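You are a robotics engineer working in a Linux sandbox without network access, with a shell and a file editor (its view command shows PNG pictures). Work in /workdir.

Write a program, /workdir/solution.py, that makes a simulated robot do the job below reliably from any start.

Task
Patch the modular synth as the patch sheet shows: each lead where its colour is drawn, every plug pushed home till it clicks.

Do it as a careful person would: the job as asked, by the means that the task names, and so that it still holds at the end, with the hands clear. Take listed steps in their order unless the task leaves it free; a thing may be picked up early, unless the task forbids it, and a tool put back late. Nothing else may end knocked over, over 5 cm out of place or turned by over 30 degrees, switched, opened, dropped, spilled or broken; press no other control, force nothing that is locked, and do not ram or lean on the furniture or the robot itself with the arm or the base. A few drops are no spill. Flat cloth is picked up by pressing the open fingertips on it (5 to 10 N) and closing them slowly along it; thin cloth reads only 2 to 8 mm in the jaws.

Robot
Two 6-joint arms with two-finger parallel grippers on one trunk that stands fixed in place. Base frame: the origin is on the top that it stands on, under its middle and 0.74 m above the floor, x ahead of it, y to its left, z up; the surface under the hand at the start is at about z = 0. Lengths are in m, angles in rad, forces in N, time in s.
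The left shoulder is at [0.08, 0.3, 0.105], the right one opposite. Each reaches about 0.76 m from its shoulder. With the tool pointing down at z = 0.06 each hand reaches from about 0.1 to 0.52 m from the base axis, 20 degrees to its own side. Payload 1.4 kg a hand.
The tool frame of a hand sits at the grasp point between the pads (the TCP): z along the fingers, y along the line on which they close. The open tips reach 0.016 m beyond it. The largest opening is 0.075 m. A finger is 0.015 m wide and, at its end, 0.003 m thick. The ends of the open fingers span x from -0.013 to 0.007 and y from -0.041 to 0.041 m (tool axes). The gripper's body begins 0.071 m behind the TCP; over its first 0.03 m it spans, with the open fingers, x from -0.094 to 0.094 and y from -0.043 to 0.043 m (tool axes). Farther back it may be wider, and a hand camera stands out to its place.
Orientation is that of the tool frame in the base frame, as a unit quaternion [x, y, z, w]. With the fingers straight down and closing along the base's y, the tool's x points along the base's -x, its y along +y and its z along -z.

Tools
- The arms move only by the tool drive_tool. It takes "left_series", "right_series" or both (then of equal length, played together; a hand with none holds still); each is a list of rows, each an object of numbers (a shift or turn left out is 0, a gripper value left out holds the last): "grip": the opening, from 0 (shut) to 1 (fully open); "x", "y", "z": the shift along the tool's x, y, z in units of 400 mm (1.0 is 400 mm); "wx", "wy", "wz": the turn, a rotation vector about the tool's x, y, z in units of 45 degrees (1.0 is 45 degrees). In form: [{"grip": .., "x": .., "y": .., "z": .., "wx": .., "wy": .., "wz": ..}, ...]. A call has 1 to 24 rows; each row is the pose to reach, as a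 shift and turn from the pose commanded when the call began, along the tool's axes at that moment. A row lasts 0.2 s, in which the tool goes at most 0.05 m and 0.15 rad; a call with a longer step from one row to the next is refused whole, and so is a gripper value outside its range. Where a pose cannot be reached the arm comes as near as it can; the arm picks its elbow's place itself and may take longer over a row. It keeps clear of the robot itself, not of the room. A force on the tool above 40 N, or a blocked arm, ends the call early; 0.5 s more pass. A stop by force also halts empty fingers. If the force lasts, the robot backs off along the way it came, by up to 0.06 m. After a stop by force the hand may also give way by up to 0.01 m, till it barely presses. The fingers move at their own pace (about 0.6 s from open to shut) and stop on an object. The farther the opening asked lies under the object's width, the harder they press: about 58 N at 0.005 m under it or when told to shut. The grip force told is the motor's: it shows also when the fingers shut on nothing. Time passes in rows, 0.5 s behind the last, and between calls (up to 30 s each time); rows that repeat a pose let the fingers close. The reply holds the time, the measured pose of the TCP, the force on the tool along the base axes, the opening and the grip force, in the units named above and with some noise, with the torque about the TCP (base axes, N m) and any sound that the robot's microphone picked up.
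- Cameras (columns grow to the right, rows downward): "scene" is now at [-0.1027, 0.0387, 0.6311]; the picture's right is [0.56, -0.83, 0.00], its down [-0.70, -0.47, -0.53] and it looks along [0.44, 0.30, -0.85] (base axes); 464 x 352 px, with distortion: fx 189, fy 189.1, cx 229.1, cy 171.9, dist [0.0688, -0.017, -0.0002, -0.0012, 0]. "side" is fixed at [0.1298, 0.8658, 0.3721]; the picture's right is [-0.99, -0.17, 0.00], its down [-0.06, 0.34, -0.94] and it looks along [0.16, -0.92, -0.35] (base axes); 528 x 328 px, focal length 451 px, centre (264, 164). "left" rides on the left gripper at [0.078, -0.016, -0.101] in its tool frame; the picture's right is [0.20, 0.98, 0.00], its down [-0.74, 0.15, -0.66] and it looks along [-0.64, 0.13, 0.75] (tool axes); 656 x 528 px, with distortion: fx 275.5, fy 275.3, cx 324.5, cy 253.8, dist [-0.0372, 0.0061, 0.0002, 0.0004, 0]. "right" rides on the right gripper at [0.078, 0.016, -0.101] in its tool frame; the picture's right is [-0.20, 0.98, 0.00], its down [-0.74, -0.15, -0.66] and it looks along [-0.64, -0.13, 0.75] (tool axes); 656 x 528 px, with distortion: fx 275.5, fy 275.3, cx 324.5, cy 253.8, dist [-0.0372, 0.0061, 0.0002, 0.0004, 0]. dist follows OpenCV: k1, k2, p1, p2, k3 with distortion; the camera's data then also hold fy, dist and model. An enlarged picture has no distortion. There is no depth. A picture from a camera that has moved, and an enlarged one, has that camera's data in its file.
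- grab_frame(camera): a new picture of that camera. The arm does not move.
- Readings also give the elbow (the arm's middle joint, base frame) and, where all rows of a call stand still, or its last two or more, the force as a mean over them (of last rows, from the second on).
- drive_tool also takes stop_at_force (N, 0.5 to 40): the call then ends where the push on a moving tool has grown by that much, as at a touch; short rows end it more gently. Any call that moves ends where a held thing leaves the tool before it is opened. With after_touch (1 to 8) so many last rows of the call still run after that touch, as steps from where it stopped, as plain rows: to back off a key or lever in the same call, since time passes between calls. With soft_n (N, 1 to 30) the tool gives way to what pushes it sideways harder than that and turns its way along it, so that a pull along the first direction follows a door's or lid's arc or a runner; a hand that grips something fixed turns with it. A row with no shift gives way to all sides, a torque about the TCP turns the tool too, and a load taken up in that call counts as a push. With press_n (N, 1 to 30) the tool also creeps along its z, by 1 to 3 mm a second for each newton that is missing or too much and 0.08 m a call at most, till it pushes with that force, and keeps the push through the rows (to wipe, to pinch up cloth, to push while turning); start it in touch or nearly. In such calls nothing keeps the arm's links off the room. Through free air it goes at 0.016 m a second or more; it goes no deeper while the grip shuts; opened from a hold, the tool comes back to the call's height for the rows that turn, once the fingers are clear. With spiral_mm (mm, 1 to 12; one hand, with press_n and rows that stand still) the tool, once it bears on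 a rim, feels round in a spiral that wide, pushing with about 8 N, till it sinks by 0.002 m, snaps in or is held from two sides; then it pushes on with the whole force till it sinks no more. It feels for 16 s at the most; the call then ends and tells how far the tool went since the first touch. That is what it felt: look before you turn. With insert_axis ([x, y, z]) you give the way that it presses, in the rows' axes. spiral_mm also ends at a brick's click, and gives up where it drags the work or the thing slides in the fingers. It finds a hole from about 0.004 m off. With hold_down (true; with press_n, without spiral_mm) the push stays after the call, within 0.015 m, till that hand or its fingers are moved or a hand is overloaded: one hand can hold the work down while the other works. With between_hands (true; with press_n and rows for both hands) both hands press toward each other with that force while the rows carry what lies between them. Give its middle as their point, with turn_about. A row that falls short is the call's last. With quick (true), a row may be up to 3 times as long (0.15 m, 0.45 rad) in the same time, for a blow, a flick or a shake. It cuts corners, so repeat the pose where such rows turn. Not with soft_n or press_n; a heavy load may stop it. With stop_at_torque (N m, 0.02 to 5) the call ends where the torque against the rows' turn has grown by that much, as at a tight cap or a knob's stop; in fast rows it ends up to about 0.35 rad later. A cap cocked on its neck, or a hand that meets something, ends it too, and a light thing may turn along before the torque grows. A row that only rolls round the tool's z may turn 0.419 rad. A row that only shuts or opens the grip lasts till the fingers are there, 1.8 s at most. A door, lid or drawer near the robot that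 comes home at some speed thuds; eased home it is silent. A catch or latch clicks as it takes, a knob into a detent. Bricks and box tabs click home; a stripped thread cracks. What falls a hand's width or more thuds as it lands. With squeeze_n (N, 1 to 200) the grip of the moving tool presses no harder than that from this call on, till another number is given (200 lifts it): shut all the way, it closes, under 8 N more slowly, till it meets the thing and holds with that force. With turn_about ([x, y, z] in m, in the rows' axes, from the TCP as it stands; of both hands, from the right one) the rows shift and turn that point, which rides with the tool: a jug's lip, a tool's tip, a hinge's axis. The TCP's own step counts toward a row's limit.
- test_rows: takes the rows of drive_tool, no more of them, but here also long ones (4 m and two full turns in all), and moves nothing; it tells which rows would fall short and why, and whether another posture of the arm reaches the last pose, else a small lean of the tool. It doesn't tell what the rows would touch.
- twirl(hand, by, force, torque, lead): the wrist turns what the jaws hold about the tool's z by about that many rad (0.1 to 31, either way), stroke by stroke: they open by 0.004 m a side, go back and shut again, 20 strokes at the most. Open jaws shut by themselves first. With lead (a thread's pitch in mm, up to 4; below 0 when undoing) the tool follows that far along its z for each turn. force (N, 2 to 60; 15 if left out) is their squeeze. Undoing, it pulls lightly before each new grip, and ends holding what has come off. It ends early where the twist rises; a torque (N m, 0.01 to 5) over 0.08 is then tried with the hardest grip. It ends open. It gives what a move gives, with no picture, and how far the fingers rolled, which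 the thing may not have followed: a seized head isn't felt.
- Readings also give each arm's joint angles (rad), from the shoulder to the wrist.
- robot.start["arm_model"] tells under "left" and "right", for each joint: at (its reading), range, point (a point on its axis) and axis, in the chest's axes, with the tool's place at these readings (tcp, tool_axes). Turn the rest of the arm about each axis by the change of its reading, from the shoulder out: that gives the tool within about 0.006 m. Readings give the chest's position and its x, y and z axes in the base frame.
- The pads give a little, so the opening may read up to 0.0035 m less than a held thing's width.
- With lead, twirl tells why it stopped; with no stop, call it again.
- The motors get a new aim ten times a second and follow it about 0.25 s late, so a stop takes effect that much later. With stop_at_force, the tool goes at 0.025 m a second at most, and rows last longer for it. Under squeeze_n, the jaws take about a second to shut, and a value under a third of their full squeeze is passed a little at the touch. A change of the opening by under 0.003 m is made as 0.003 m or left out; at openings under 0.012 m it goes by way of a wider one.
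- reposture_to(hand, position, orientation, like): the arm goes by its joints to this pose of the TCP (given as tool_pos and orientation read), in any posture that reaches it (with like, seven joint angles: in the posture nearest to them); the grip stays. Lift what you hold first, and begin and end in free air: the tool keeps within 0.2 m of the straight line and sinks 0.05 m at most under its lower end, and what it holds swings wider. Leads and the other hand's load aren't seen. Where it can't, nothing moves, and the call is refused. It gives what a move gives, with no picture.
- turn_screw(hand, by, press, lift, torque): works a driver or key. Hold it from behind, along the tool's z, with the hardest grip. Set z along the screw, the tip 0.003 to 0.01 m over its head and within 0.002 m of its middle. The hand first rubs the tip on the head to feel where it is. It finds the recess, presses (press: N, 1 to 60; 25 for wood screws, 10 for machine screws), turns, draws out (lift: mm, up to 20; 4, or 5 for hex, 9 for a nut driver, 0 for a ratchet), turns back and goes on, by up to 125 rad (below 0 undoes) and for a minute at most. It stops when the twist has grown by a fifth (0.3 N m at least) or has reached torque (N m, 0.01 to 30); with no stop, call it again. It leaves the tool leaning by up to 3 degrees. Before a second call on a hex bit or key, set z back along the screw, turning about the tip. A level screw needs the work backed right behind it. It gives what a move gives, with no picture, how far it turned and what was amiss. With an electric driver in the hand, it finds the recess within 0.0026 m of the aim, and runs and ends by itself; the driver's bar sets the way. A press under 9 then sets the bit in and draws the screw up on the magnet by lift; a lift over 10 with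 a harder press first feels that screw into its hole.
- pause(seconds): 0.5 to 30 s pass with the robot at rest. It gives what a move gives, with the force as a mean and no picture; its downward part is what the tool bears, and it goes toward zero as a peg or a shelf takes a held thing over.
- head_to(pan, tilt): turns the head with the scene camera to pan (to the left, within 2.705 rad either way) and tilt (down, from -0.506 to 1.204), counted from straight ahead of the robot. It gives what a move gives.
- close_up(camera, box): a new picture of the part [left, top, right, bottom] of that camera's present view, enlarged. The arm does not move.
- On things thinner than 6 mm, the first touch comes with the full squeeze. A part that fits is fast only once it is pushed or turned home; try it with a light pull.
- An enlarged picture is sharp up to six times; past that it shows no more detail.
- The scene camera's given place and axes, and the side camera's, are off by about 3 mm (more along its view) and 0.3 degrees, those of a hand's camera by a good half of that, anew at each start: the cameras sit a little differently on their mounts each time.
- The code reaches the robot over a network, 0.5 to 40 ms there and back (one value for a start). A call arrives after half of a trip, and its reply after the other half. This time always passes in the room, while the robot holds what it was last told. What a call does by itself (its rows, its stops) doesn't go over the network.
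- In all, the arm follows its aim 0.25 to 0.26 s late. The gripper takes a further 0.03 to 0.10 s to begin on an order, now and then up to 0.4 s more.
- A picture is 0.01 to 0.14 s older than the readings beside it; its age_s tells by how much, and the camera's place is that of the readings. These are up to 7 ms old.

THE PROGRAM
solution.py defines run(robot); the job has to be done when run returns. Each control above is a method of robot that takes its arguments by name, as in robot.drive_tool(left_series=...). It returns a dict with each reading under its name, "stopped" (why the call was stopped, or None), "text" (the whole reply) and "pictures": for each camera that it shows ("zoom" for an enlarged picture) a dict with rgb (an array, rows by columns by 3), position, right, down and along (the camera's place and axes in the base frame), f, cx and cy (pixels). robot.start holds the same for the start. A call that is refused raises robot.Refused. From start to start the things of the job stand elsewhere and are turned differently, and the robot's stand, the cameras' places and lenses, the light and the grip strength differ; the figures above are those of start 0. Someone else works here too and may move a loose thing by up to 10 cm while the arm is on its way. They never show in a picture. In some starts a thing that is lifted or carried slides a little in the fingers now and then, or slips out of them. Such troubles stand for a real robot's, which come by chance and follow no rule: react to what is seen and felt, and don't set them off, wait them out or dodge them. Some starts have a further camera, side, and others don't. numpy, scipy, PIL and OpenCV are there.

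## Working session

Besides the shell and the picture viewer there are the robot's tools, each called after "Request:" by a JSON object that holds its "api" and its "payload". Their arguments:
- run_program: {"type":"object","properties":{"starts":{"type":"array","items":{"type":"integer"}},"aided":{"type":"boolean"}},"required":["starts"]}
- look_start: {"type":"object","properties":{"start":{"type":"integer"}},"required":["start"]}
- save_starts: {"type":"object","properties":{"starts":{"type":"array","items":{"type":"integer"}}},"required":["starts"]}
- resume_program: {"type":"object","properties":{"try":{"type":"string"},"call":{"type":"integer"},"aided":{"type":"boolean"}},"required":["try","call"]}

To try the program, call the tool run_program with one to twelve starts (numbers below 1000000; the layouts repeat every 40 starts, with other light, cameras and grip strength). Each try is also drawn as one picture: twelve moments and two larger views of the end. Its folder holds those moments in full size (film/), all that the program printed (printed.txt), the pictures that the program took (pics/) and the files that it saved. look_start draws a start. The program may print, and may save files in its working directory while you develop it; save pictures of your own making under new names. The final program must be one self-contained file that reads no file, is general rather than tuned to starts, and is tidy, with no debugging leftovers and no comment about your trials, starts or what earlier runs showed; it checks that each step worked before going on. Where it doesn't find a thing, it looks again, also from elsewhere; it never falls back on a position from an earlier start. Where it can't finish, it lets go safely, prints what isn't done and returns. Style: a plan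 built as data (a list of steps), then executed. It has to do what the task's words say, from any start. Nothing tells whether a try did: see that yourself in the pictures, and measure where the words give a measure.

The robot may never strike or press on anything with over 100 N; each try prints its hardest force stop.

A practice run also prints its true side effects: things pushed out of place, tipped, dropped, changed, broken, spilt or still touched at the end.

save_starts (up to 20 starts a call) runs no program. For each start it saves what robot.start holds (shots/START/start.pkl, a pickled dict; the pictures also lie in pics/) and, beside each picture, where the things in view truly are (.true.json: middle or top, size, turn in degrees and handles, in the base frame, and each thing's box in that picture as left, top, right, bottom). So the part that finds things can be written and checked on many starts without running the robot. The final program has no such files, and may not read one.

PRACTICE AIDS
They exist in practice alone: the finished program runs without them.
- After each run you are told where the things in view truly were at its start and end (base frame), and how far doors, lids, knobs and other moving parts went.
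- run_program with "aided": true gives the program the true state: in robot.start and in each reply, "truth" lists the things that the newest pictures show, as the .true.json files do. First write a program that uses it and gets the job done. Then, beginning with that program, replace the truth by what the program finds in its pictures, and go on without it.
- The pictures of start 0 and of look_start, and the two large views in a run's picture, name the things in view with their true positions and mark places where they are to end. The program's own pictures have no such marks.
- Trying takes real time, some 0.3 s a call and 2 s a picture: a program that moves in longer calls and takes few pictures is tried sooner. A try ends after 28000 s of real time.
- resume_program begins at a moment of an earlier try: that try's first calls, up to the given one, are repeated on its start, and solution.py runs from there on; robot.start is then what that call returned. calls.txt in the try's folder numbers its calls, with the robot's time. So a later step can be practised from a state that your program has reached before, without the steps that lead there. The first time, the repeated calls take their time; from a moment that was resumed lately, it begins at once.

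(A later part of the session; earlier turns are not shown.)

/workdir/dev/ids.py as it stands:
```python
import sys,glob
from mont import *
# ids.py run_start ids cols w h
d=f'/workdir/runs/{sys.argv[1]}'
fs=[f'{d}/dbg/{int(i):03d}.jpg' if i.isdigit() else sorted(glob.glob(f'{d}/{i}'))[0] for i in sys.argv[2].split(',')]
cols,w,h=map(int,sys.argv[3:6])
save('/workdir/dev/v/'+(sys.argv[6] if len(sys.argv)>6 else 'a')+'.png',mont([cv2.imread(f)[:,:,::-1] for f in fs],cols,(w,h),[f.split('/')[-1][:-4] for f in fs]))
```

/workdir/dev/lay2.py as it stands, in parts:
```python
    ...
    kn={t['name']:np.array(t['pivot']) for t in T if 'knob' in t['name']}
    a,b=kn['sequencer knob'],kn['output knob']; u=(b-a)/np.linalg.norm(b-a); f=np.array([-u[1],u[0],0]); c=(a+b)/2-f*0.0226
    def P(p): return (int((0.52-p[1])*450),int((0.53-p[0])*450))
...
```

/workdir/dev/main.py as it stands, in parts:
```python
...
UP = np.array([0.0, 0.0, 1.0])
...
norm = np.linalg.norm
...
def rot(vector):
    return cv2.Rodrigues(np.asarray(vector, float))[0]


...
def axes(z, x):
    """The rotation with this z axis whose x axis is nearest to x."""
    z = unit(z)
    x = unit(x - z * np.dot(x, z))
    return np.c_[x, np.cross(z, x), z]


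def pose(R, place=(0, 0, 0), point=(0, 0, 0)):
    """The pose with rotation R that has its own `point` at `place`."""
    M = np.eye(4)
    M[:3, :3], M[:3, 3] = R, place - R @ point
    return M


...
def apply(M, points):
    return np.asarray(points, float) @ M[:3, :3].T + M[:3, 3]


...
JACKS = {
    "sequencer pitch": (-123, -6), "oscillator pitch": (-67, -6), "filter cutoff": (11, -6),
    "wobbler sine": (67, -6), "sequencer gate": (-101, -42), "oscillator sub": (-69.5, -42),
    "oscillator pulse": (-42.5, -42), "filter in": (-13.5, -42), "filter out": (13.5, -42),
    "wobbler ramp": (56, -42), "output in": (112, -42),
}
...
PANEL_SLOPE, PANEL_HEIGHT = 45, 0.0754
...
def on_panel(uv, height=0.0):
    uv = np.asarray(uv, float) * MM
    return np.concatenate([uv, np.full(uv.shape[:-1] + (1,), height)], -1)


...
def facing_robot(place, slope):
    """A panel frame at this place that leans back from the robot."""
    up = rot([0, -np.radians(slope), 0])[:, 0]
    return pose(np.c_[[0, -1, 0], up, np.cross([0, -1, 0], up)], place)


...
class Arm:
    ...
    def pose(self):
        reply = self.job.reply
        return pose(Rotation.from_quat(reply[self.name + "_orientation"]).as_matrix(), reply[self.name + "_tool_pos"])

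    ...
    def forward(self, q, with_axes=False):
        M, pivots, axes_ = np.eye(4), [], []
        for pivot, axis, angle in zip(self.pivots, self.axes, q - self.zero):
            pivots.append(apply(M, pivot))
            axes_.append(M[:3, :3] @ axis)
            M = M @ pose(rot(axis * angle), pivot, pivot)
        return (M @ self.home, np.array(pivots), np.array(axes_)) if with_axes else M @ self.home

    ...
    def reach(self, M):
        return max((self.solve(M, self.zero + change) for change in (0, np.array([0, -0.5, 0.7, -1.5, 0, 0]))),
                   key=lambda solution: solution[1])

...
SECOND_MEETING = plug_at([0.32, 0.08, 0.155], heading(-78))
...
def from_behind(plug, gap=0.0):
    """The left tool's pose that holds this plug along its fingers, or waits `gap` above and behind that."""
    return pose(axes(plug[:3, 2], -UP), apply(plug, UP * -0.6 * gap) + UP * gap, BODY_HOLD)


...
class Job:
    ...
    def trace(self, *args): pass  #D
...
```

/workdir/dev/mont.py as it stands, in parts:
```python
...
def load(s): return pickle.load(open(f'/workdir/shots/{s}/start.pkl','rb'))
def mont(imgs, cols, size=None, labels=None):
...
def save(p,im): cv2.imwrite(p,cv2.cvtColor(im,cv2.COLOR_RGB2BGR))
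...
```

View /workdir/dev/v/a.png

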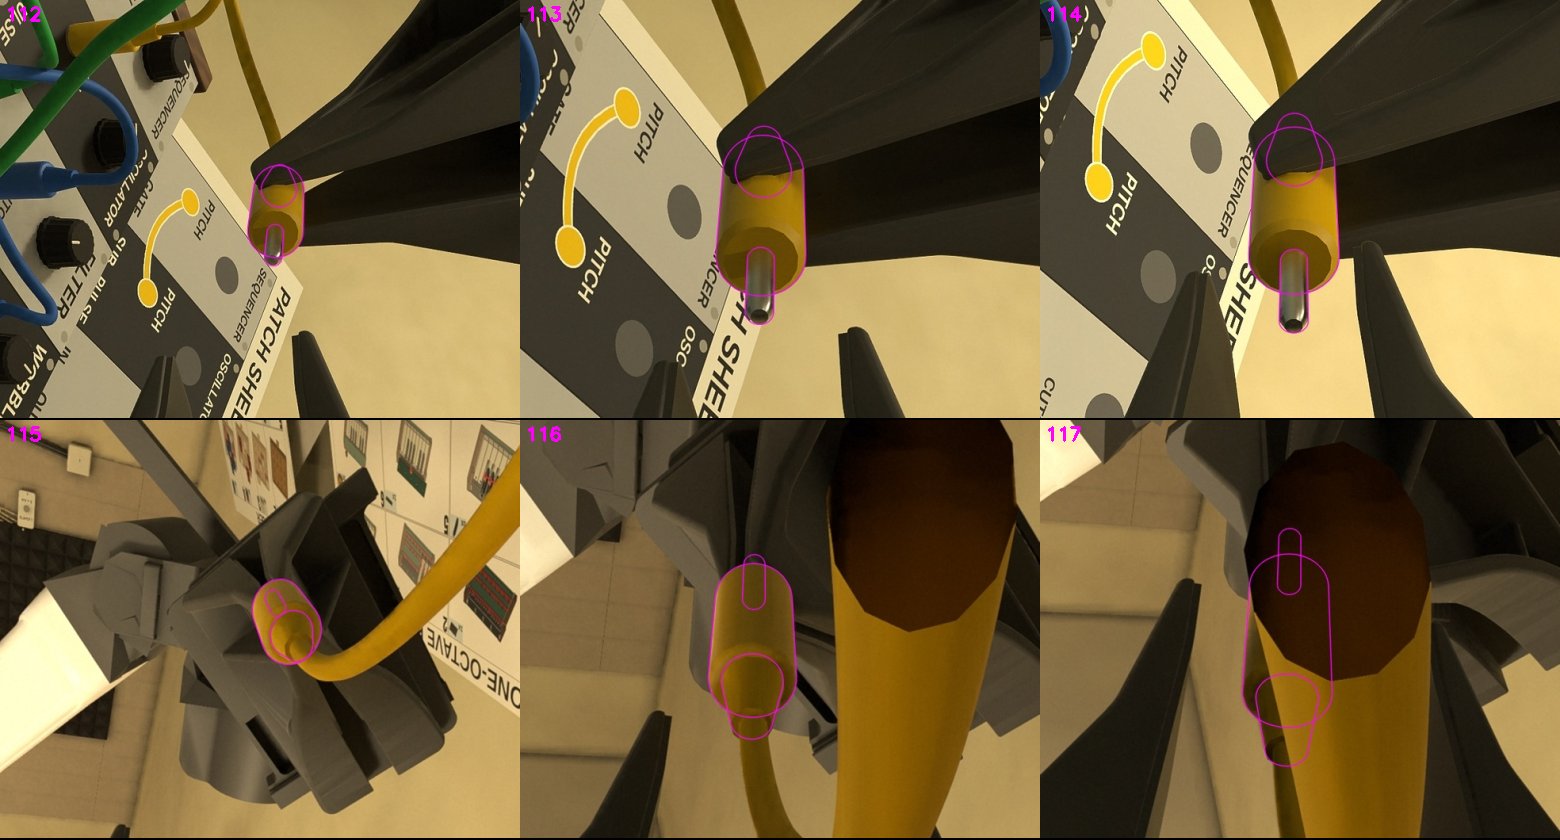

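```bash
cd /workdir/dev; python3 - <<'E'
import json
T=json.load(open('/workdir/shots/0/pics/000_scene.true.json'))['things']
print([t['name'] for t in T][12:])
E
sed -i "s/a,b=kn\['sequencer knob'\],kn\['output knob'\]; u=(b-a)\/np.linalg.norm(b-a); f=np.array(\[-u\[1\],u\[0\],0\]); c=(a+b)\/2-f\*0.0226/k=[t for t in T if t['name']=='sequencer knob'][0]; f=np.array(k['axis'])*[1,1,0]; f\/=np.linalg.norm(f); u=np.array([f[1],-f[0],0]); c=np.array(k['pivot'])+u*0.112-f*0.0226/" lay2.py; python3 lay2.py && echo ok
```

```text
['sequencer knob', 'oscillator knob', 'black piano key', 'black piano key']
ok
```

View /workdir/dev/v/a.png

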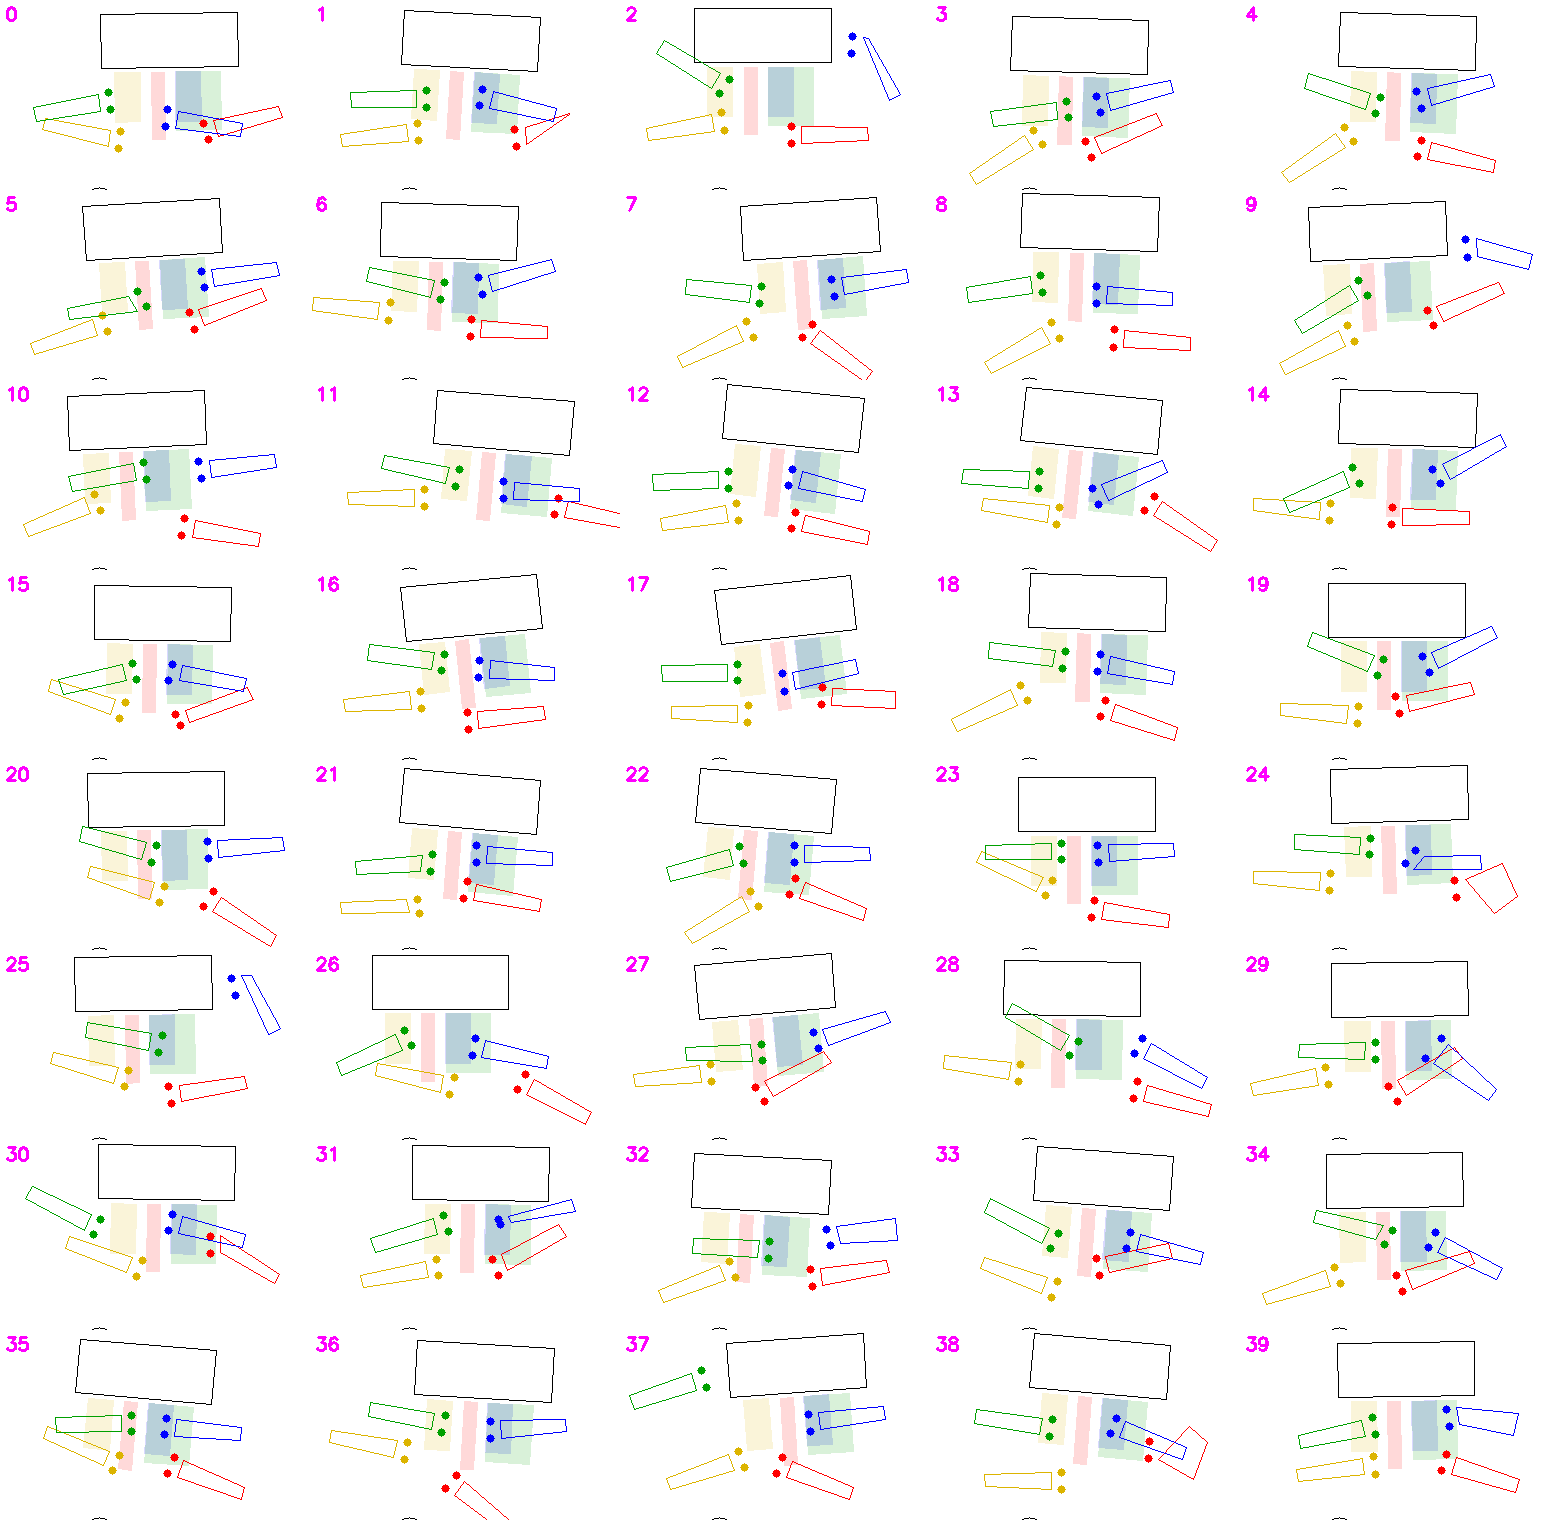

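```bash
cd /workdir; grep -h "plan" runs/026_start*/trace.txt runs/025*/trace.txt | cut -c1-260; awk -F'[][]' '$2>=78 && $2<=112' runs/026_start1/trace.txt | cut -c1-170; python3 - <<'E'
import re,glob,numpy as np
E=[];F=[]
for f in glob.glob('/workdir/runs/02[456]*/trace.txt'):
    if 'start1/' in f: continue
    prev=''
    for l in open(f):
        m=re.search(r'(left|right) \[.*?\] err (\[.*?\]) F (\[.*?\])',l)
        if m and 'route' in prev: E.append(np.linalg.norm(eval(m[2]))); F.append(np.linalg.norm(eval(m[3])))
        prev=l
print(len(E),np.percentile(E,[50,90,95,98,99]),np.percentile(F,[50,90,95,98,99]))
print(sorted(np.round(list(zip(F,E)),1).tolist())[-25:])
E
```

```text
[9] 8.9  plan [('green', 'filter out'), ('green', 'output in'), ('yellow', 'oscillator pitch'), ('yellow', 'sequencer pitch'), ('red', 'filter in'), ('red', 'oscillator pulse'), ('blue', 'wobbler sine'), ('blue', 'filter cutoff')]
[9] 8.9  plan [('green', 'filter out'), ('green', 'output in'), ('blue', 'wobbler sine'), ('blue', 'filter cutoff'), ('yellow', 'oscillator pitch'), ('yellow', 'sequencer pitch'), ('red', 'filter in'), ('red', 'oscillator pulse')]
[9] 9.1  plan [('green', 'filter out'), ('green', 'output in'), ('blue', 'wobbler sine'), ('blue', 'filter cutoff'), ('red', 'filter in'), ('red', 'oscillator pulse'), ('yellow', 'oscillator pitch'), ('yellow', 'sequencer pitch')]
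[9] 8.8  plan [('green', 'filter out'), ('green', 'output in'), ('blue', 'wobbler sine'), ('blue', 'filter cutoff'), ('yellow', 'oscillator pitch'), ('yellow', 'sequencer pitch'), ('red', 'filter in'), ('red', 'oscillator pulse')]
[9] 8.9  plan [('red', 'filter in'), ('red', 'oscillator pulse'), ('yellow', 'oscillator pitch'), ('yellow', 'sequencer pitch'), ('green', 'filter out'), ('green', 'output in'), ('blue', 'wobbler sine'), ('blue', 'filter cutoff')]
[9] 9.0  plan [('green', 'output in'), ('green', 'filter out'), ('blue', 'wobbler sine'), ('blue', 'filter cutoff'), ('yellow', 'oscillator pitch'), ('yellow', 'sequencer pitch'), ('red', 'filter in'), ('red', 'oscillator pulse')]
[9] 8.9  plan [('red', 'filter in'), ('red', 'oscillator pulse'), ('green', 'output in'), ('green', 'filter out'), ('yellow', 'oscillator pitch'), ('yellow', 'sequencer pitch'), ('blue', 'wobbler sine'), ('blue', 'filter cutoff')]
[78] 103.6  grip left 0.03 0.0303
[79] 105.3     left [0.271 0.112 0.208] err [-1.4, -1.0, 2.5] F [-0.4, -0.3, -1.2] w 0.0303
[80] 107.7     right [0.326 0.067 0.154] err [-1.6, -0.9, 4.1] F [-2.6, -2.0, 0.5] w 0.002
[80] 107.7  route left 1 0.055
[81] 113.0     left [0.306 0.132 0.202] err [0.8, -0.8, -0.7] F [0.1, -1.6, 0.5] w 0.0303
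[82] 113.0 <022> watch left 0.79 0.99 [ 2.9  3.1 -5.8] [-0.945 -0.206  0.368] in tool [44.8  2.1 53.5]
[83] 114.8     left [0.311 0.116 0.17 ] err [-0.2, 0.5, -1.9] F [0.6, 0.2, 0.4] w 0.0303
[84] 114.8 <023> watch left 0.83 1.0 [-1.4 -2.   1.5] [ 0.032  0.007 -0.003] in tool [11.5 -1.8 38.5]
[85] 116.0     left [0.312 0.104 0.16 ] err [0.6, -0.4, 1.6] F [0.3, -0.2, 1.7] w 0.0303
[86] 116.0 <024> watch left 0.83 0.98 [-0.008 -0.017  0.404] [ 0.32   0.071 -0.046] in tool [ 1.1 -0.3 27. ]
[87] 117.2  grip left 0 0.0101
[88] 118.4  grip right 0.018 0.0179
[89] 119.7     right [0.337 0.032 0.146] err [1.9, -0.7, -7.7] F [2.3, 1.2, -1.4] w 0.0179
[89] 119.7  route right 1 0.016
[90] 124.1     right [ 0.298 -0.24   0.207] err [-1.9, 0.3, 6.6] F [0.3, 0.4, -2.1] w 0.0179
[90] 124.1  route left 1 0.008
[91] 128.4     left [0.354 0.082 0.123] err [33.2, 25.6, 9.1] F [13.4, 8.0, -6.7] w 0.0101
[92] 128.4  panel 0.51 0.38 [0.411 0.145 0.081] [-0.725  0.053  0.687]
[92] 128.4 <025> in hand 0.96 [ 1.6  0.2 27.2] [ 0.003 -0.     1.   ] tip [-50.3  34.4  26.9]
[93] 130.6     left [0.342 0.049 0.103] err [7.0, 13.2, 2.9] F [9.6, 9.7, -5.2] w 0.0101
[94] 130.6  panel 0.47 0.36 [0.394 0.136 0.08 ] [-0.726  0.043  0.687]
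[94] 130.6 <026> in hand 0.93 [ 1.6 -0.2 27.3] [ 0.003 -0.     1.   ] tip [-24.9  20.3   8.9]
[95] 132.1     left [0.331 0.034 0.091] err [2.2, 9.0, 0.9] F [11.7, 10.8, -2.4] w 0.0101
[96] 132.1  panel 0.45 0.35 [0.383 0.13  0.079] [-0.725  0.033  0.688]
[96] 132.1 <027> in hand 0.93 [ 1.4 -0.5 27.2] [ 0.003 -0.     1.   ] tip [-16.2   9.9   1.2]
[97] 133.5     left [0.316 0.034 0.087] err [-4.1, 15.9, -2.5] F [10.5, 10.5, -3.8] w 0.0101
[98] 133.5  panel 0.41 0.32 [0.37  0.125 0.079] [-0.724  0.001  0.69 ]
[98] 133.5 <028> in hand 0.93 [ 1.5  0.4 27.2] [ 0.003 -0.     1.   ] tip [-25.8   1.7   3.7]
[99] 135.8     left [0.321 0.028 0.083] err [-1.8, 17.8, 2.6] F [8.9, 14.3, -0.8] w 0.0101
[100] 135.8  panel 0.46 0.3 [0.371 0.124 0.078] [-0.725  0.002  0.689]
[100] 135.8 <029> in hand 0.89 [ 1.4  0.2 27.1] [ 0.003 -0.     1.   ] tip [-20.6   2.5  -2.1]
[101] 137.3     left [0.297 0.037 0.102] err [3.3, 9.5, -6.7] F [13.3, 7.4, -6.2] w 0.0101
[102] 138.7     left [0.304 0.023 0.096] err [0.6, 13.2, -3.3] F [11.6, 5.9, -3.6] w 0.0101
[103] 138.7  panel 0.37 0.35 [0.353 0.115 0.079] [-0.72  -0.042  0.692]
[103] 138.7 <030> in hand 0.93 [ 1.5  0.1 27.2] [ 0.003 -0.     1.   ] tip [-25.3   7.1   9.7]
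[104] 140.2     left [0.297 0.007 0.088] err [-5.7, 10.0, -3.2] F [10.3, 12.2, -3.4] w 0.0101
[105] 140.2  panel 0.4 0.31 [0.339 0.107 0.078] [-0.713 -0.08   0.696]
[105] 140.2 <031> in hand 0.91 [ 1.4  0.3 27.1] [ 0.003 -0.     1.   ] tip [-20.6   2.4   4. ]
[106] 141.7     left [ 0.29  -0.008  0.089] err [-5.4, 6.8, -0.6] F [8.2, 12.4, -3.6] w 0.0101
[107] 141.7  panel 0.37 0.35 [0.325 0.096 0.077] [-0.704 -0.125  0.699]
[107] 141.7 <032> in hand 0.93 [ 1.5  0.4 27.2] [0.003 0.    1.   ] tip [-18.6   3.7   4.9]
[108] 143.8     left [ 0.292 -0.01   0.079] err [-7.4, 15.9, -0.5] F [9.1, 16.0, -1.0] w 0.0101
[109] 143.8  panel 0.41 0.29 [0.326 0.096 0.076] [-0.705 -0.125  0.698]
[109] 143.8 <033> in hand 0.93 [ 1.2  0.2 27. ] [0.003 0.    1.   ] tip [-18.9  -2.1  -2. ]
[110] 145.4     left [ 0.263 -0.012  0.101] err [-2.9, 2.7, -4.5] F [9.2, 7.6, -5.2] w 0.0101
[111] 146.7     left [ 0.272 -0.023  0.094] err [-8.3, 6.2, -4.6] F [6.6, 8.7, -2.8] w 0.0101
[112] 146.7  panel 0.3 0.16 [0.303 0.078 0.076] [-0.7   -0.18   0.691]
[112] 146.7 <034> in hand 0.93 [ 1.4  0.3 27.1] [0.003 0.    1.   ] tip [-24.1   3.7  10.7]
389 [ 3.50713558  8.40899537 13.56467308 26.982442   39.64950719] [1.94164878 2.86565865 3.07412975 3.85345179 5.703018  ]
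[[3.0, 3.5], [3.0, 3.8], [3.0, 4.3], [3.0, 5.7], [3.0, 6.1], [3.1, 2.1], [3.1, 2.6], [3.2, 2.5], [3.2, 5.2], [3.2, 7.6], [3.2, 9.3], [3.3, 3.4], [3.3, 5.4], [3.4, 4.6], [3.4, 4.7], [3.4, 5.0], [3.7, 1.7], [4.2, 1.7], [4.3, 6.9], [5.2, 13.6], [5.6, 39.5], [6.1, 40.5], [6.9, 41.4], [7.1, 47.1], [18.1, 36.1]]
```

```bash
cd /workdir/dev; python3 ids.py 026_start1 22,23,24,25 4 390 315
```

```text
(no output)
```

View /workdir/dev/v/a.png

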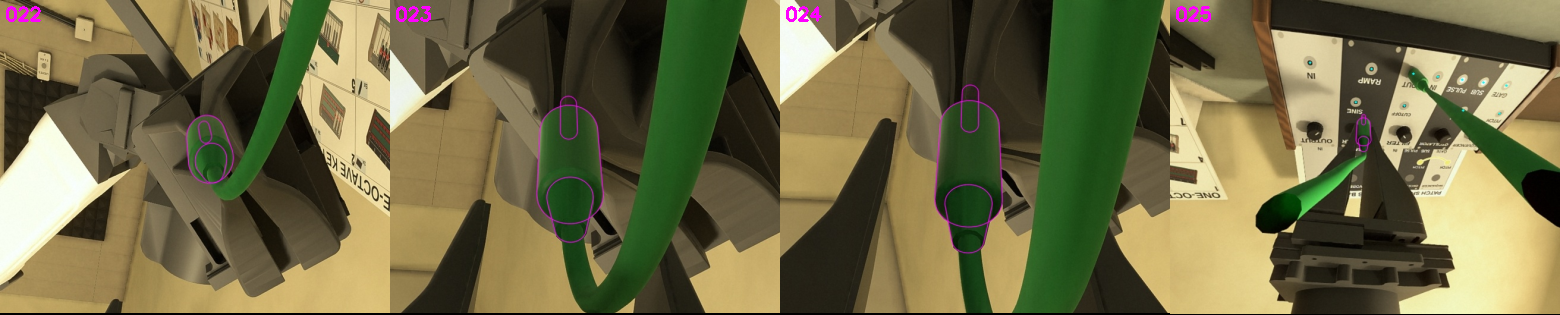

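```bash
cd /workdir; grep -l "/workdir" runs/*/solution.py | head; grep -l -i "resum" runs/*/calls.txt runs/*/printed.txt | head -3; head -3 runs/020_start0/calls.txt; cd dev; sed -n 1,40p lib.py | head -30; grep -n "def load" -A6 mont.py; cat > k7.py <<'E'
from main import *; from mont import *
np.set_printoptions(precision=3,suppress=True,linewidth=160)
class R: pass
def mkjob(s,panel=(0.411,0.145),yaw=0):
    r=R(); r.start=load(s); j=Job(r)
    place=np.array([*panel,PANEL_HEIGHT]); j.panel=pose(rot(UP*np.radians(yaw))@facing_robot(place,45)[:3,:3],place); return j
if __name__=='__main__':
    j=mkjob(1,yaw=-4); L=j.left; print(np.degrees(L.limits))
    A=from_behind(SECOND_MEETING); P=j.panel
    B=pose(axes(-P[:3,2],-P[:3,1]),apply(P,on_panel(JACKS['output in'],0.055)),UP*0.0415)
    qa,qb=L.reach(A)[0],L.reach(B)[0]; print(np.degrees(qa),np.degrees(qb))
    for t in np.linspace(0,1,7):
        M=L.forward(qa+(qb-qa)*t); print(M[:3,3],'z',M[:3,2],'x',M[:3,0],'cam',apply(M,L.mount))
E
python3 k7.py
```

```text
runs/004_start0/solution.py
runs/005_start0/solution.py
runs/006_start0/solution.py
runs/007_start0/solution.py
runs/008_start0/solution.py
runs/009_start0/solution.py
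runs/010_start0/solution.py
runs/010_start1/solution.py
runs/011_start0/solution.py
runs/012_start0/solution.py
1 1.6 s drive_tool
2 4.7 s drive_tool
3 6.8 s drive_tool
import numpy as np, pickle, cv2
from scipy.spatial.transform import Rotation as Rot
from kin import *
np.set_printoptions(precision=4,suppress=True,linewidth=160)
DOWN=np.diag([-1.,1,-1])
def Rz(d): return rv([0,0,np.radians(d)])
def Ry(d): return rv([0,np.radians(d),0])
def Rx(d): return rv([np.radians(d),0,0])
def pose(r,h): return np.array(r[h+'_tool_pos']), Rot.from_quat(r[h+'_orientation']).as_matrix()
def camR(p): 
    return Rot.from_matrix(np.c_[p['right'],p['down'],p['along']]).as_matrix()
def proj(p,X):
    d=(np.asarray(X,float)-p['position'])@camR(p)
    x=d[...,:2]/d[...,2:]
    if 'dist' in p:
        k=p['dist']; r2=(x**2).sum(-1,keepdims=True); a,b=x[...,:1],x[...,1:]
        x=x*(1+k[0]*r2+k[1]*r2**2)+np.concatenate([2*k[2]*a*b+k[3]*(r2+2*a*a),k[2]*(r2+2*b*b)+2*k[3]*a*b],-1)
    return x*[p['f'],p.get('fy',p['f'])]+[p['cx'],p['cy']]
def rays(p,uv):
    uv=np.asarray(uv,float); K=np.array([[p['f'],0,p['cx']],[0,p.get('fy',p['f']),p['cy']],[0,0,1]])
    x=cv2.undistortPoints(uv.reshape(-1,1,2),K,np.asarray(p.get('dist',np.zeros(5)),float)).reshape(uv.shape)
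    return np.concatenate([x,np.ones(x.shape[:-1]+(1,))],-1)@camR(p).T
def onz(p,uv,z):
    d=rays(p,uv); return p['position']+d*((z-p['position'][2])/d[...,2:])
class Bot:
    def __init__(s,robot):
        s.robot=robot; s.r=robot.start; s.log=[]; s.pics={}
    def call(s,name,**k):
        r=getattr(s.robot,name)(**k)
        if 'left_tool_pos' in r: s.r=r
2:def load(s): return pickle.load(open(f'/workdir/shots/{s}/start.pkl','rb'))
3-def mont(imgs, cols, size=None, labels=None):
4-    out=[]
5-    for i,im in enumerate(imgs):
6-        if size: 
7-            s=min(size[0]/im.shape[1], size[1]/im.shape[0])
8-            im=cv2.resize(im,None,fx=s,fy=s,interpolation=cv2.INTER_CUBIC if s>1 else cv2.INTER_AREA)
[[-148.  -88.    2.  -88.    2. -118.]
 [ 173.  118.  175.   88.  178.  118.]]
[  7.925 -14.385 158.057 -53.68   19.918   0.003] [ 57.921  -1.403 114.88   36.015 124.85   44.138]
[0.314 0.107 0.155] z [ 0.208 -0.978  0.   ] x [ 0. -0. -1.] cam [0.278 0.202 0.077]
[0.34  0.077 0.147] z [ 0.352 -0.93  -0.105] x [-0.282  0.001 -0.959] cam [0.269 0.165 0.087]
[0.353 0.051 0.13 ] z [ 0.461 -0.843 -0.278] x [-0.51   0.005 -0.86 ] cam [0.255 0.128 0.098]
[0.351 0.033 0.112] z [ 0.53  -0.704 -0.473] x [-0.663  0.003 -0.748] cam [0.238 0.092 0.109]
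[0.34  0.025 0.1  ] z [ 0.577 -0.509 -0.638] x [-0.743 -0.002 -0.67 ] cam [0.219 0.063 0.118]
[0.323 0.029 0.098] z [ 0.628 -0.278 -0.727] x [-0.755  0.006 -0.655] cam [0.198 0.042 0.124]
[0.305 0.04  0.114] z [ 0.705 -0.049 -0.707] x [-0.705  0.049 -0.707] cam [0.179 0.033 0.13 ]
```

```bash
cd /workdir; grep -H "watch" runs/026_start[2-6]/trace.txt | awk '{ if ($7<0.5 || $6<0.45) print $1,$3,$5,$6,$7 }' | sed 's/runs.026_//; s/.trace.txt//' | tr '\n' ';'; echo; grep -h SETBACK runs/026_start[2-6]/trace.txt | cut -c1-170 | sort -k4 | head -50
```

```text
start2:[237] <053> right 0.31 0.25;start2:[238] <054> right 0.33 0.29;start2:[240] <055> right 0.42 0.1;start2:[241] <056> right 0.42 0.2;start2:[277] <063> left 0.56 0.22;start2:[278] <064> left 0.59 0.23;start2:[359] <086> right 0.45 0.41;start2:[373] <091> left 0.55 0.44;start2:[375] <092> left 0.55 0.47;start3:[291] <086> right 0.59 0.35;start3:[297] <089> right 0.35 0.52;start3:[452] <135> left 0.4 0.63;start4:[98] <030> right 0.51 0.43;start4:[100] <031> right 0.45 0.44;start4:[192] <056> left 0.15 0.81;start4:[193] <057> left 0.3 0.8;start4:[229] <066> right 0.39 0.45;start4:[231] <067> right 0.34 0.44;start4:[233] <068> right 0.34 0.3;start4:[278] <081> right 0.52 0.49;start4:[280] <082> right 0.46 0.32;start4:[282] <083> right 0.55 0.45;start4:[284] <084> right 0.5 0.42;start4:[286] <085> right 0.47 0.39;start4:[391] <117> left 0.35 0.32;start5:[347] <099> right 0.33 0.45;start5:[349] <100> right 0.2 0.18;start5:[350] <101> right 0.22 0.23;start5:[800] <224> left 0.38 0.38;start5:[802] <225> left 0.14 0.07;start5:[803] <226> left 0.14 0.31;start6:[26] <005> right 0.52 0.49;start6:[227] <066> right 0.43 0.75;start6:[229] <067> right 0.26 0.44;start6:[231] <068> right 0.08 0.21;start6:[232] <069> right 0.16 0.21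;
[155] 213.0  SETBACK blue filter cutoff no blue plug lies where it can be picked up
[160] 216.3  SETBACK blue filter cutoff no blue plug lies where it can be picked up
[164] 264.1  SETBACK blue filter cutoff no blue plug lies where it can be picked up
[803] 1419.1  SETBACK blue filter cutoff the left hand's camera doesn't show the blue plug where it should be
[156] 253.6  SETBACK blue filter cutoff the left hand's opening reads 0.0 mm: it has no proper hold
[268] 406.0  SETBACK blue filter cutoff the plug didn't click
[300] 453.3  SETBACK blue filter cutoff the right hand's opening reads 0.0 mm: it has no proper hold
[200] 280.5  SETBACK blue wobbler sine the left hand's opening reads 4.8 mm: it has no proper hold
[22] 26.3  SETBACK green filter out a pose is out of the right arm's reach
[44] 65.5  SETBACK green filter out a pose is out of the right arm's reach
[625] 1133.5  SETBACK green filter out the left hand's camera doesn't make out the panel
[579] 1060.6  SETBACK green filter out the plug didn't click
[66] 104.9  SETBACK green output in a pose is out of the right arm's reach
[88] 144.0  SETBACK green output in a pose is out of the right arm's reach
[675] 1209.9  SETBACK green output in the left hand's camera doesn't make out the panel
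[735] 1309.2  SETBACK green output in the left hand's camera doesn't make out the panel
[103] 135.1  SETBACK green output in the right hand's opening reads 0.0 mm: it has no proper hold
[81] 107.6  SETBACK green output in the right hand's opening reads 0.0 mm: it has no proper hold
[47] 68.3  SETBACK red filter in the left hand's camera doesn't make out the panel
[137] 237.2  SETBACK red filter in the plug didn't click
[414] 607.1  SETBACK red filter in the synth isn't in sight
[419] 610.1  SETBACK red filter in the synth isn't in sight
[241] 437.2  SETBACK red oscillator pulse the left hand's opening reads 0.0 mm: it has no proper hold
[221] 403.8  SETBACK red oscillator pulse the plug didn't click
[424] 612.7  SETBACK red oscillator pulse the synth isn't in sight
[429] 615.2  SETBACK red oscillator pulse the synth isn't in sight
[321] 594.5  SETBACK yellow oscillator pitch the plug didn't click
[350] 642.8  SETBACK yellow oscillator pitch the right hand's camera doesn't show the yellow plug where it should be
[496] 909.9  SETBACK yellow sequencer pitch the left hand's camera doesn't make out the panel
[278] 425.3  SETBACK yellow sequencer pitch the left hand's camera doesn't show the yellow plug where it should be
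[253] 346.1  SETBACK yellow sequencer pitch the left hand's opening reads 0.0 mm: it has no proper hold
[442] 831.1  SETBACK yellow sequencer pitch the plug didn't click
[232] 308.8  SETBACK yellow sequencer pitch the right hand's camera doesn't show the yellow plug where it should be
[241] 361.9  SETBACK yellow sequencer pitch the right hand's camera doesn't show the yellow plug where it should be
```

```bash
cd /workdir/dev; cat > mix.py <<'E'
import sys,glob
from mont import *
# mix.py run:start:id,... cols w h
items=[a.split(':') for a in sys.argv[1].split(',')]
fs=[f'/workdir/runs/{r}_start{s}/dbg/{int(i):03d}.jpg' for r,s,i in items]
cols,w,h=map(int,sys.argv[2:5])
save('/workdir/dev/v/a.png',mont([cv2.imread(f)[:,:,::-1] for f in fs],cols,(w,h),[f'{s}:{i}' for r,s,i in items]))
E
python3 mix.py 026:2:53,026:2:55,026:2:63,026:2:86,026:3:86,026:4:30,026:4:56,026:4:68,026:4:82,026:5:100,026:5:225,026:6:68 4 390 315; ls ../runs/026_start2/pics | head -12; cat ../runs/026_start2/pics/$(ls ../runs/026_start2/pics | sed -n 11p)
```

```text
000_left.json
000_left.png
000_right.json
000_right.png
000_scene.json
000_scene.png
000_side.json
000_side.png
006_scene.json
006_scene.png
007_zoom.json
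007_zoom.png
{"position": [-0.0851, 0.0091, 0.6389], "right": [0.121, -0.9927, 0.0], "down": [-0.7785, -0.0949, -0.6204], "along": [0.6159, 0.0751, -0.7843], "f": 587.1, "cx": 297.2, "cy": 260.5, "age_s": 0.035}
```

View /workdir/dev/v/a.png

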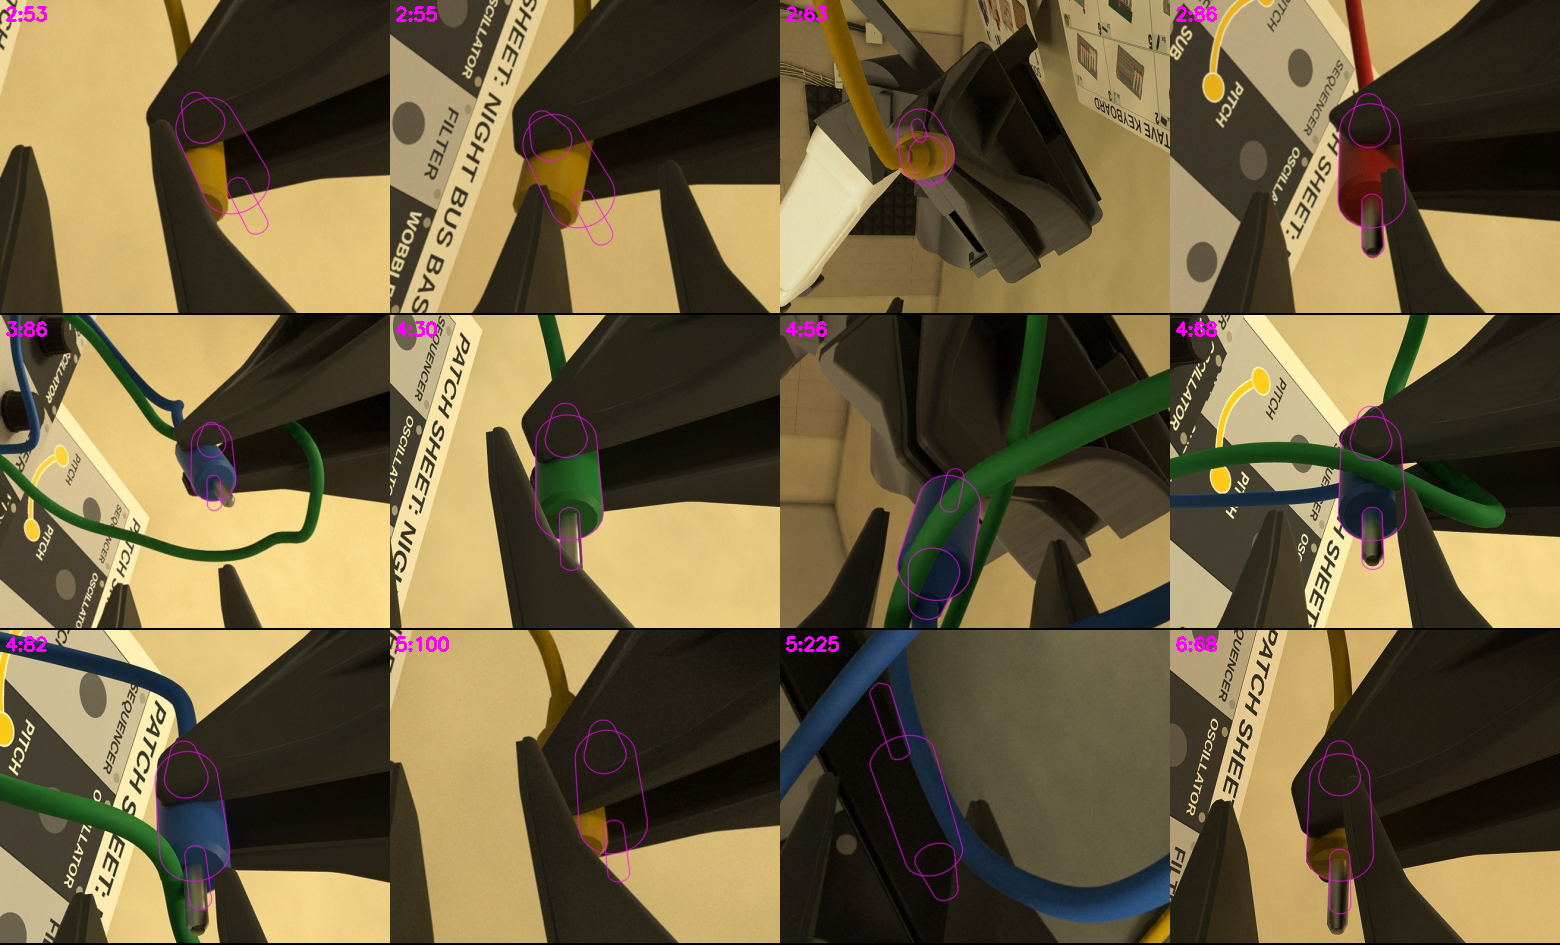

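```bash
cd /workdir/dev; python3 mix.py 026:2:50,026:2:51,026:2:52,026:2:53,026:5:96,026:5:97,026:5:98,026:5:99,026:6:64,026:6:65,026:6:66,026:6:67 4 390 315; cd ..; awk -F'[][]' '$2>=335 && $2<=350' runs/026_start5/trace.txt | cut -c1-150;  awk -F'[][]' '$2>=217 && $2<=231' runs/026_start6/trace.txt | cut -c1-150
```

```text
[335] 622.0     left [0.274 0.278 0.079] err [0.2, -1.0, 1.9] F [-2.2, 1.4, -0.9] w 0.0224
[336] 622.0 <096> watch left 0.71 0.96 [-18.   -0.4   8.6] [-0.182 -0.132 -1.114] in tool [ 18.  -10.7  68.9]
[337] 623.5     left [0.256 0.28  0.043] err [0.4, 0.9, -1.1] F [1.7, 0.6, 0.8] w 0.0224
[338] 623.5 <097> watch left 0.75 0.97 [ 5.  -1.4 -1.8] [2.2 1.5 0.2] in tool [ 8.   5.3 32.1]
[339] 625.1     left [0.261 0.276 0.024] err [0.6, -0.6, 1.1] F [-0.1, 0.9, 1.1] w 0.0224
[340] 626.3  grip left 0 0.0104
[341] 628.0     left [0.262 0.276 0.091] err [0.4, 0.3, -2.5] F [0.1, 0.8, -1.3] w 0.0104
[341] 628.0  route left 1 0.034
[342] 633.4     left [0.301 0.089 0.162] err [-0.4, -0.7, 3.7] F [2.2, -0.2, 1.4] w 0.0104
[343] 634.5  grip right 0.018 0.018
[343] 634.5  route right 1 0.051
[344] 638.9     right [0.266 0.002 0.157] err [-0.2, 1.4, -5.8] F [0.0, 0.2, 1.0] w 0.018
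[345] 638.9 <098> watch right 0.46 0.76 [-1.4  9.5 -3.7] [ 11.4  -5.9 -15.2] in tool [ 0.8  6.3 77. ]
[346] 640.8     right [0.272 0.045 0.106] err [1.2, 0.6, 3.7] F [-0.6, -3.2, 1.7] w 0.018
[347] 640.8 <099> watch right 0.33 0.45 [-0.2  1.8  0.9] [-0.424 -0.054  1.441] in tool [-37.6  36.6  41.7]
[348] 642.8     right [0.285 0.061 0.134] err [0.0, 0.0, 5.8] F [-1.6, -0.6, 1.3] w 0.018
[349] 642.8 <100> watch right 0.2 0.18 [-2.6  0.8  3.6] [-0.246  0.419 -0.662] in tool [-17.8  20.6  21.6]
[350] 642.8 <101> watch right 0.22 0.23 [-4.7  0.2  2. ] [-1.4  2.3 -3.5] in tool [-16.1  20.5  19.6]
[350] 642.8  SETBACK yellow oscillator pitch the right hand's camera doesn't show the yellow plug where it should be
[217] 290.5     left [0.225 0.291 0.078] err [-0.1, -0.8, 0.7] F [0.3, 0.4, 1.2] w 0.0222
[218] 290.5 <064> watch left 0.74 1.0 [-12.2   1.4  -0.1] [ 0.8 -1.1 -2.4] in tool [13.5  8.5 75.8]
[219] 291.9     left [0.214 0.293 0.035] err [0.4, 0.6, -0.9] F [0.7, 0.2, -0.2] w 0.0222
[220] 291.9 <065> watch left 0.78 0.99 [ 2.1  1.5 -3.1] [ 3.8 -5.6 -1.9] in tool [10.8 -0.2 34.1]
[221] 293.2     left [0.21  0.291 0.016] err [-4.8, -1.5, 0.6] F [1.2, 1.7, 3.0] w 0.0222
[222] 294.4  grip left 0 0.0105
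[223] 296.1     left [0.208 0.294 0.085] err [1.0, -0.3, -0.8] F [-0.7, -0.3, -1.1] w 0.0105
[223] 296.1  route left 1 0.027
[224] 299.2     left [0.298 0.091 0.157] err [-2.8, 1.3, -0.8] F [1.1, -0.5, 1.5] w 0.0105
[225] 300.1  grip right 0.018 0.018
[225] 300.1  route right 1 0.043
[226] 304.7     right [0.266 0.02  0.154] err [0.8, -0.5, -1.7] F [0.8, -0.2, 1.5] w 0.018
[227] 304.7 <066> watch right 0.43 0.75 [2.4 5.3 0.1] [ 12.4  -6.  -15.8] in tool [-1.1  2.3 76.5]
[228] 306.4     right [0.272 0.06  0.082] err [-0.4, 0.2, 2.6] F [-0.4, -1.8, 1.2] w 0.018
[229] 306.4 <067> watch right 0.26 0.44 [-3.2  0.   3.8] [-3.4  1.9  3.6] in tool [-57.1  53.   37.7]
[230] 308.8     right [0.285 0.073 0.143] err [1.7, -0.4, -12.3] F [-0.5, -0.8, -2.6] w 0.018
[231] 308.8 <068> watch right 0.08 0.21 [ 3.2 -6.  -2.2] [-0.272 -0.     0.92 ] in tool [-12.1   5.4  18.8]
```

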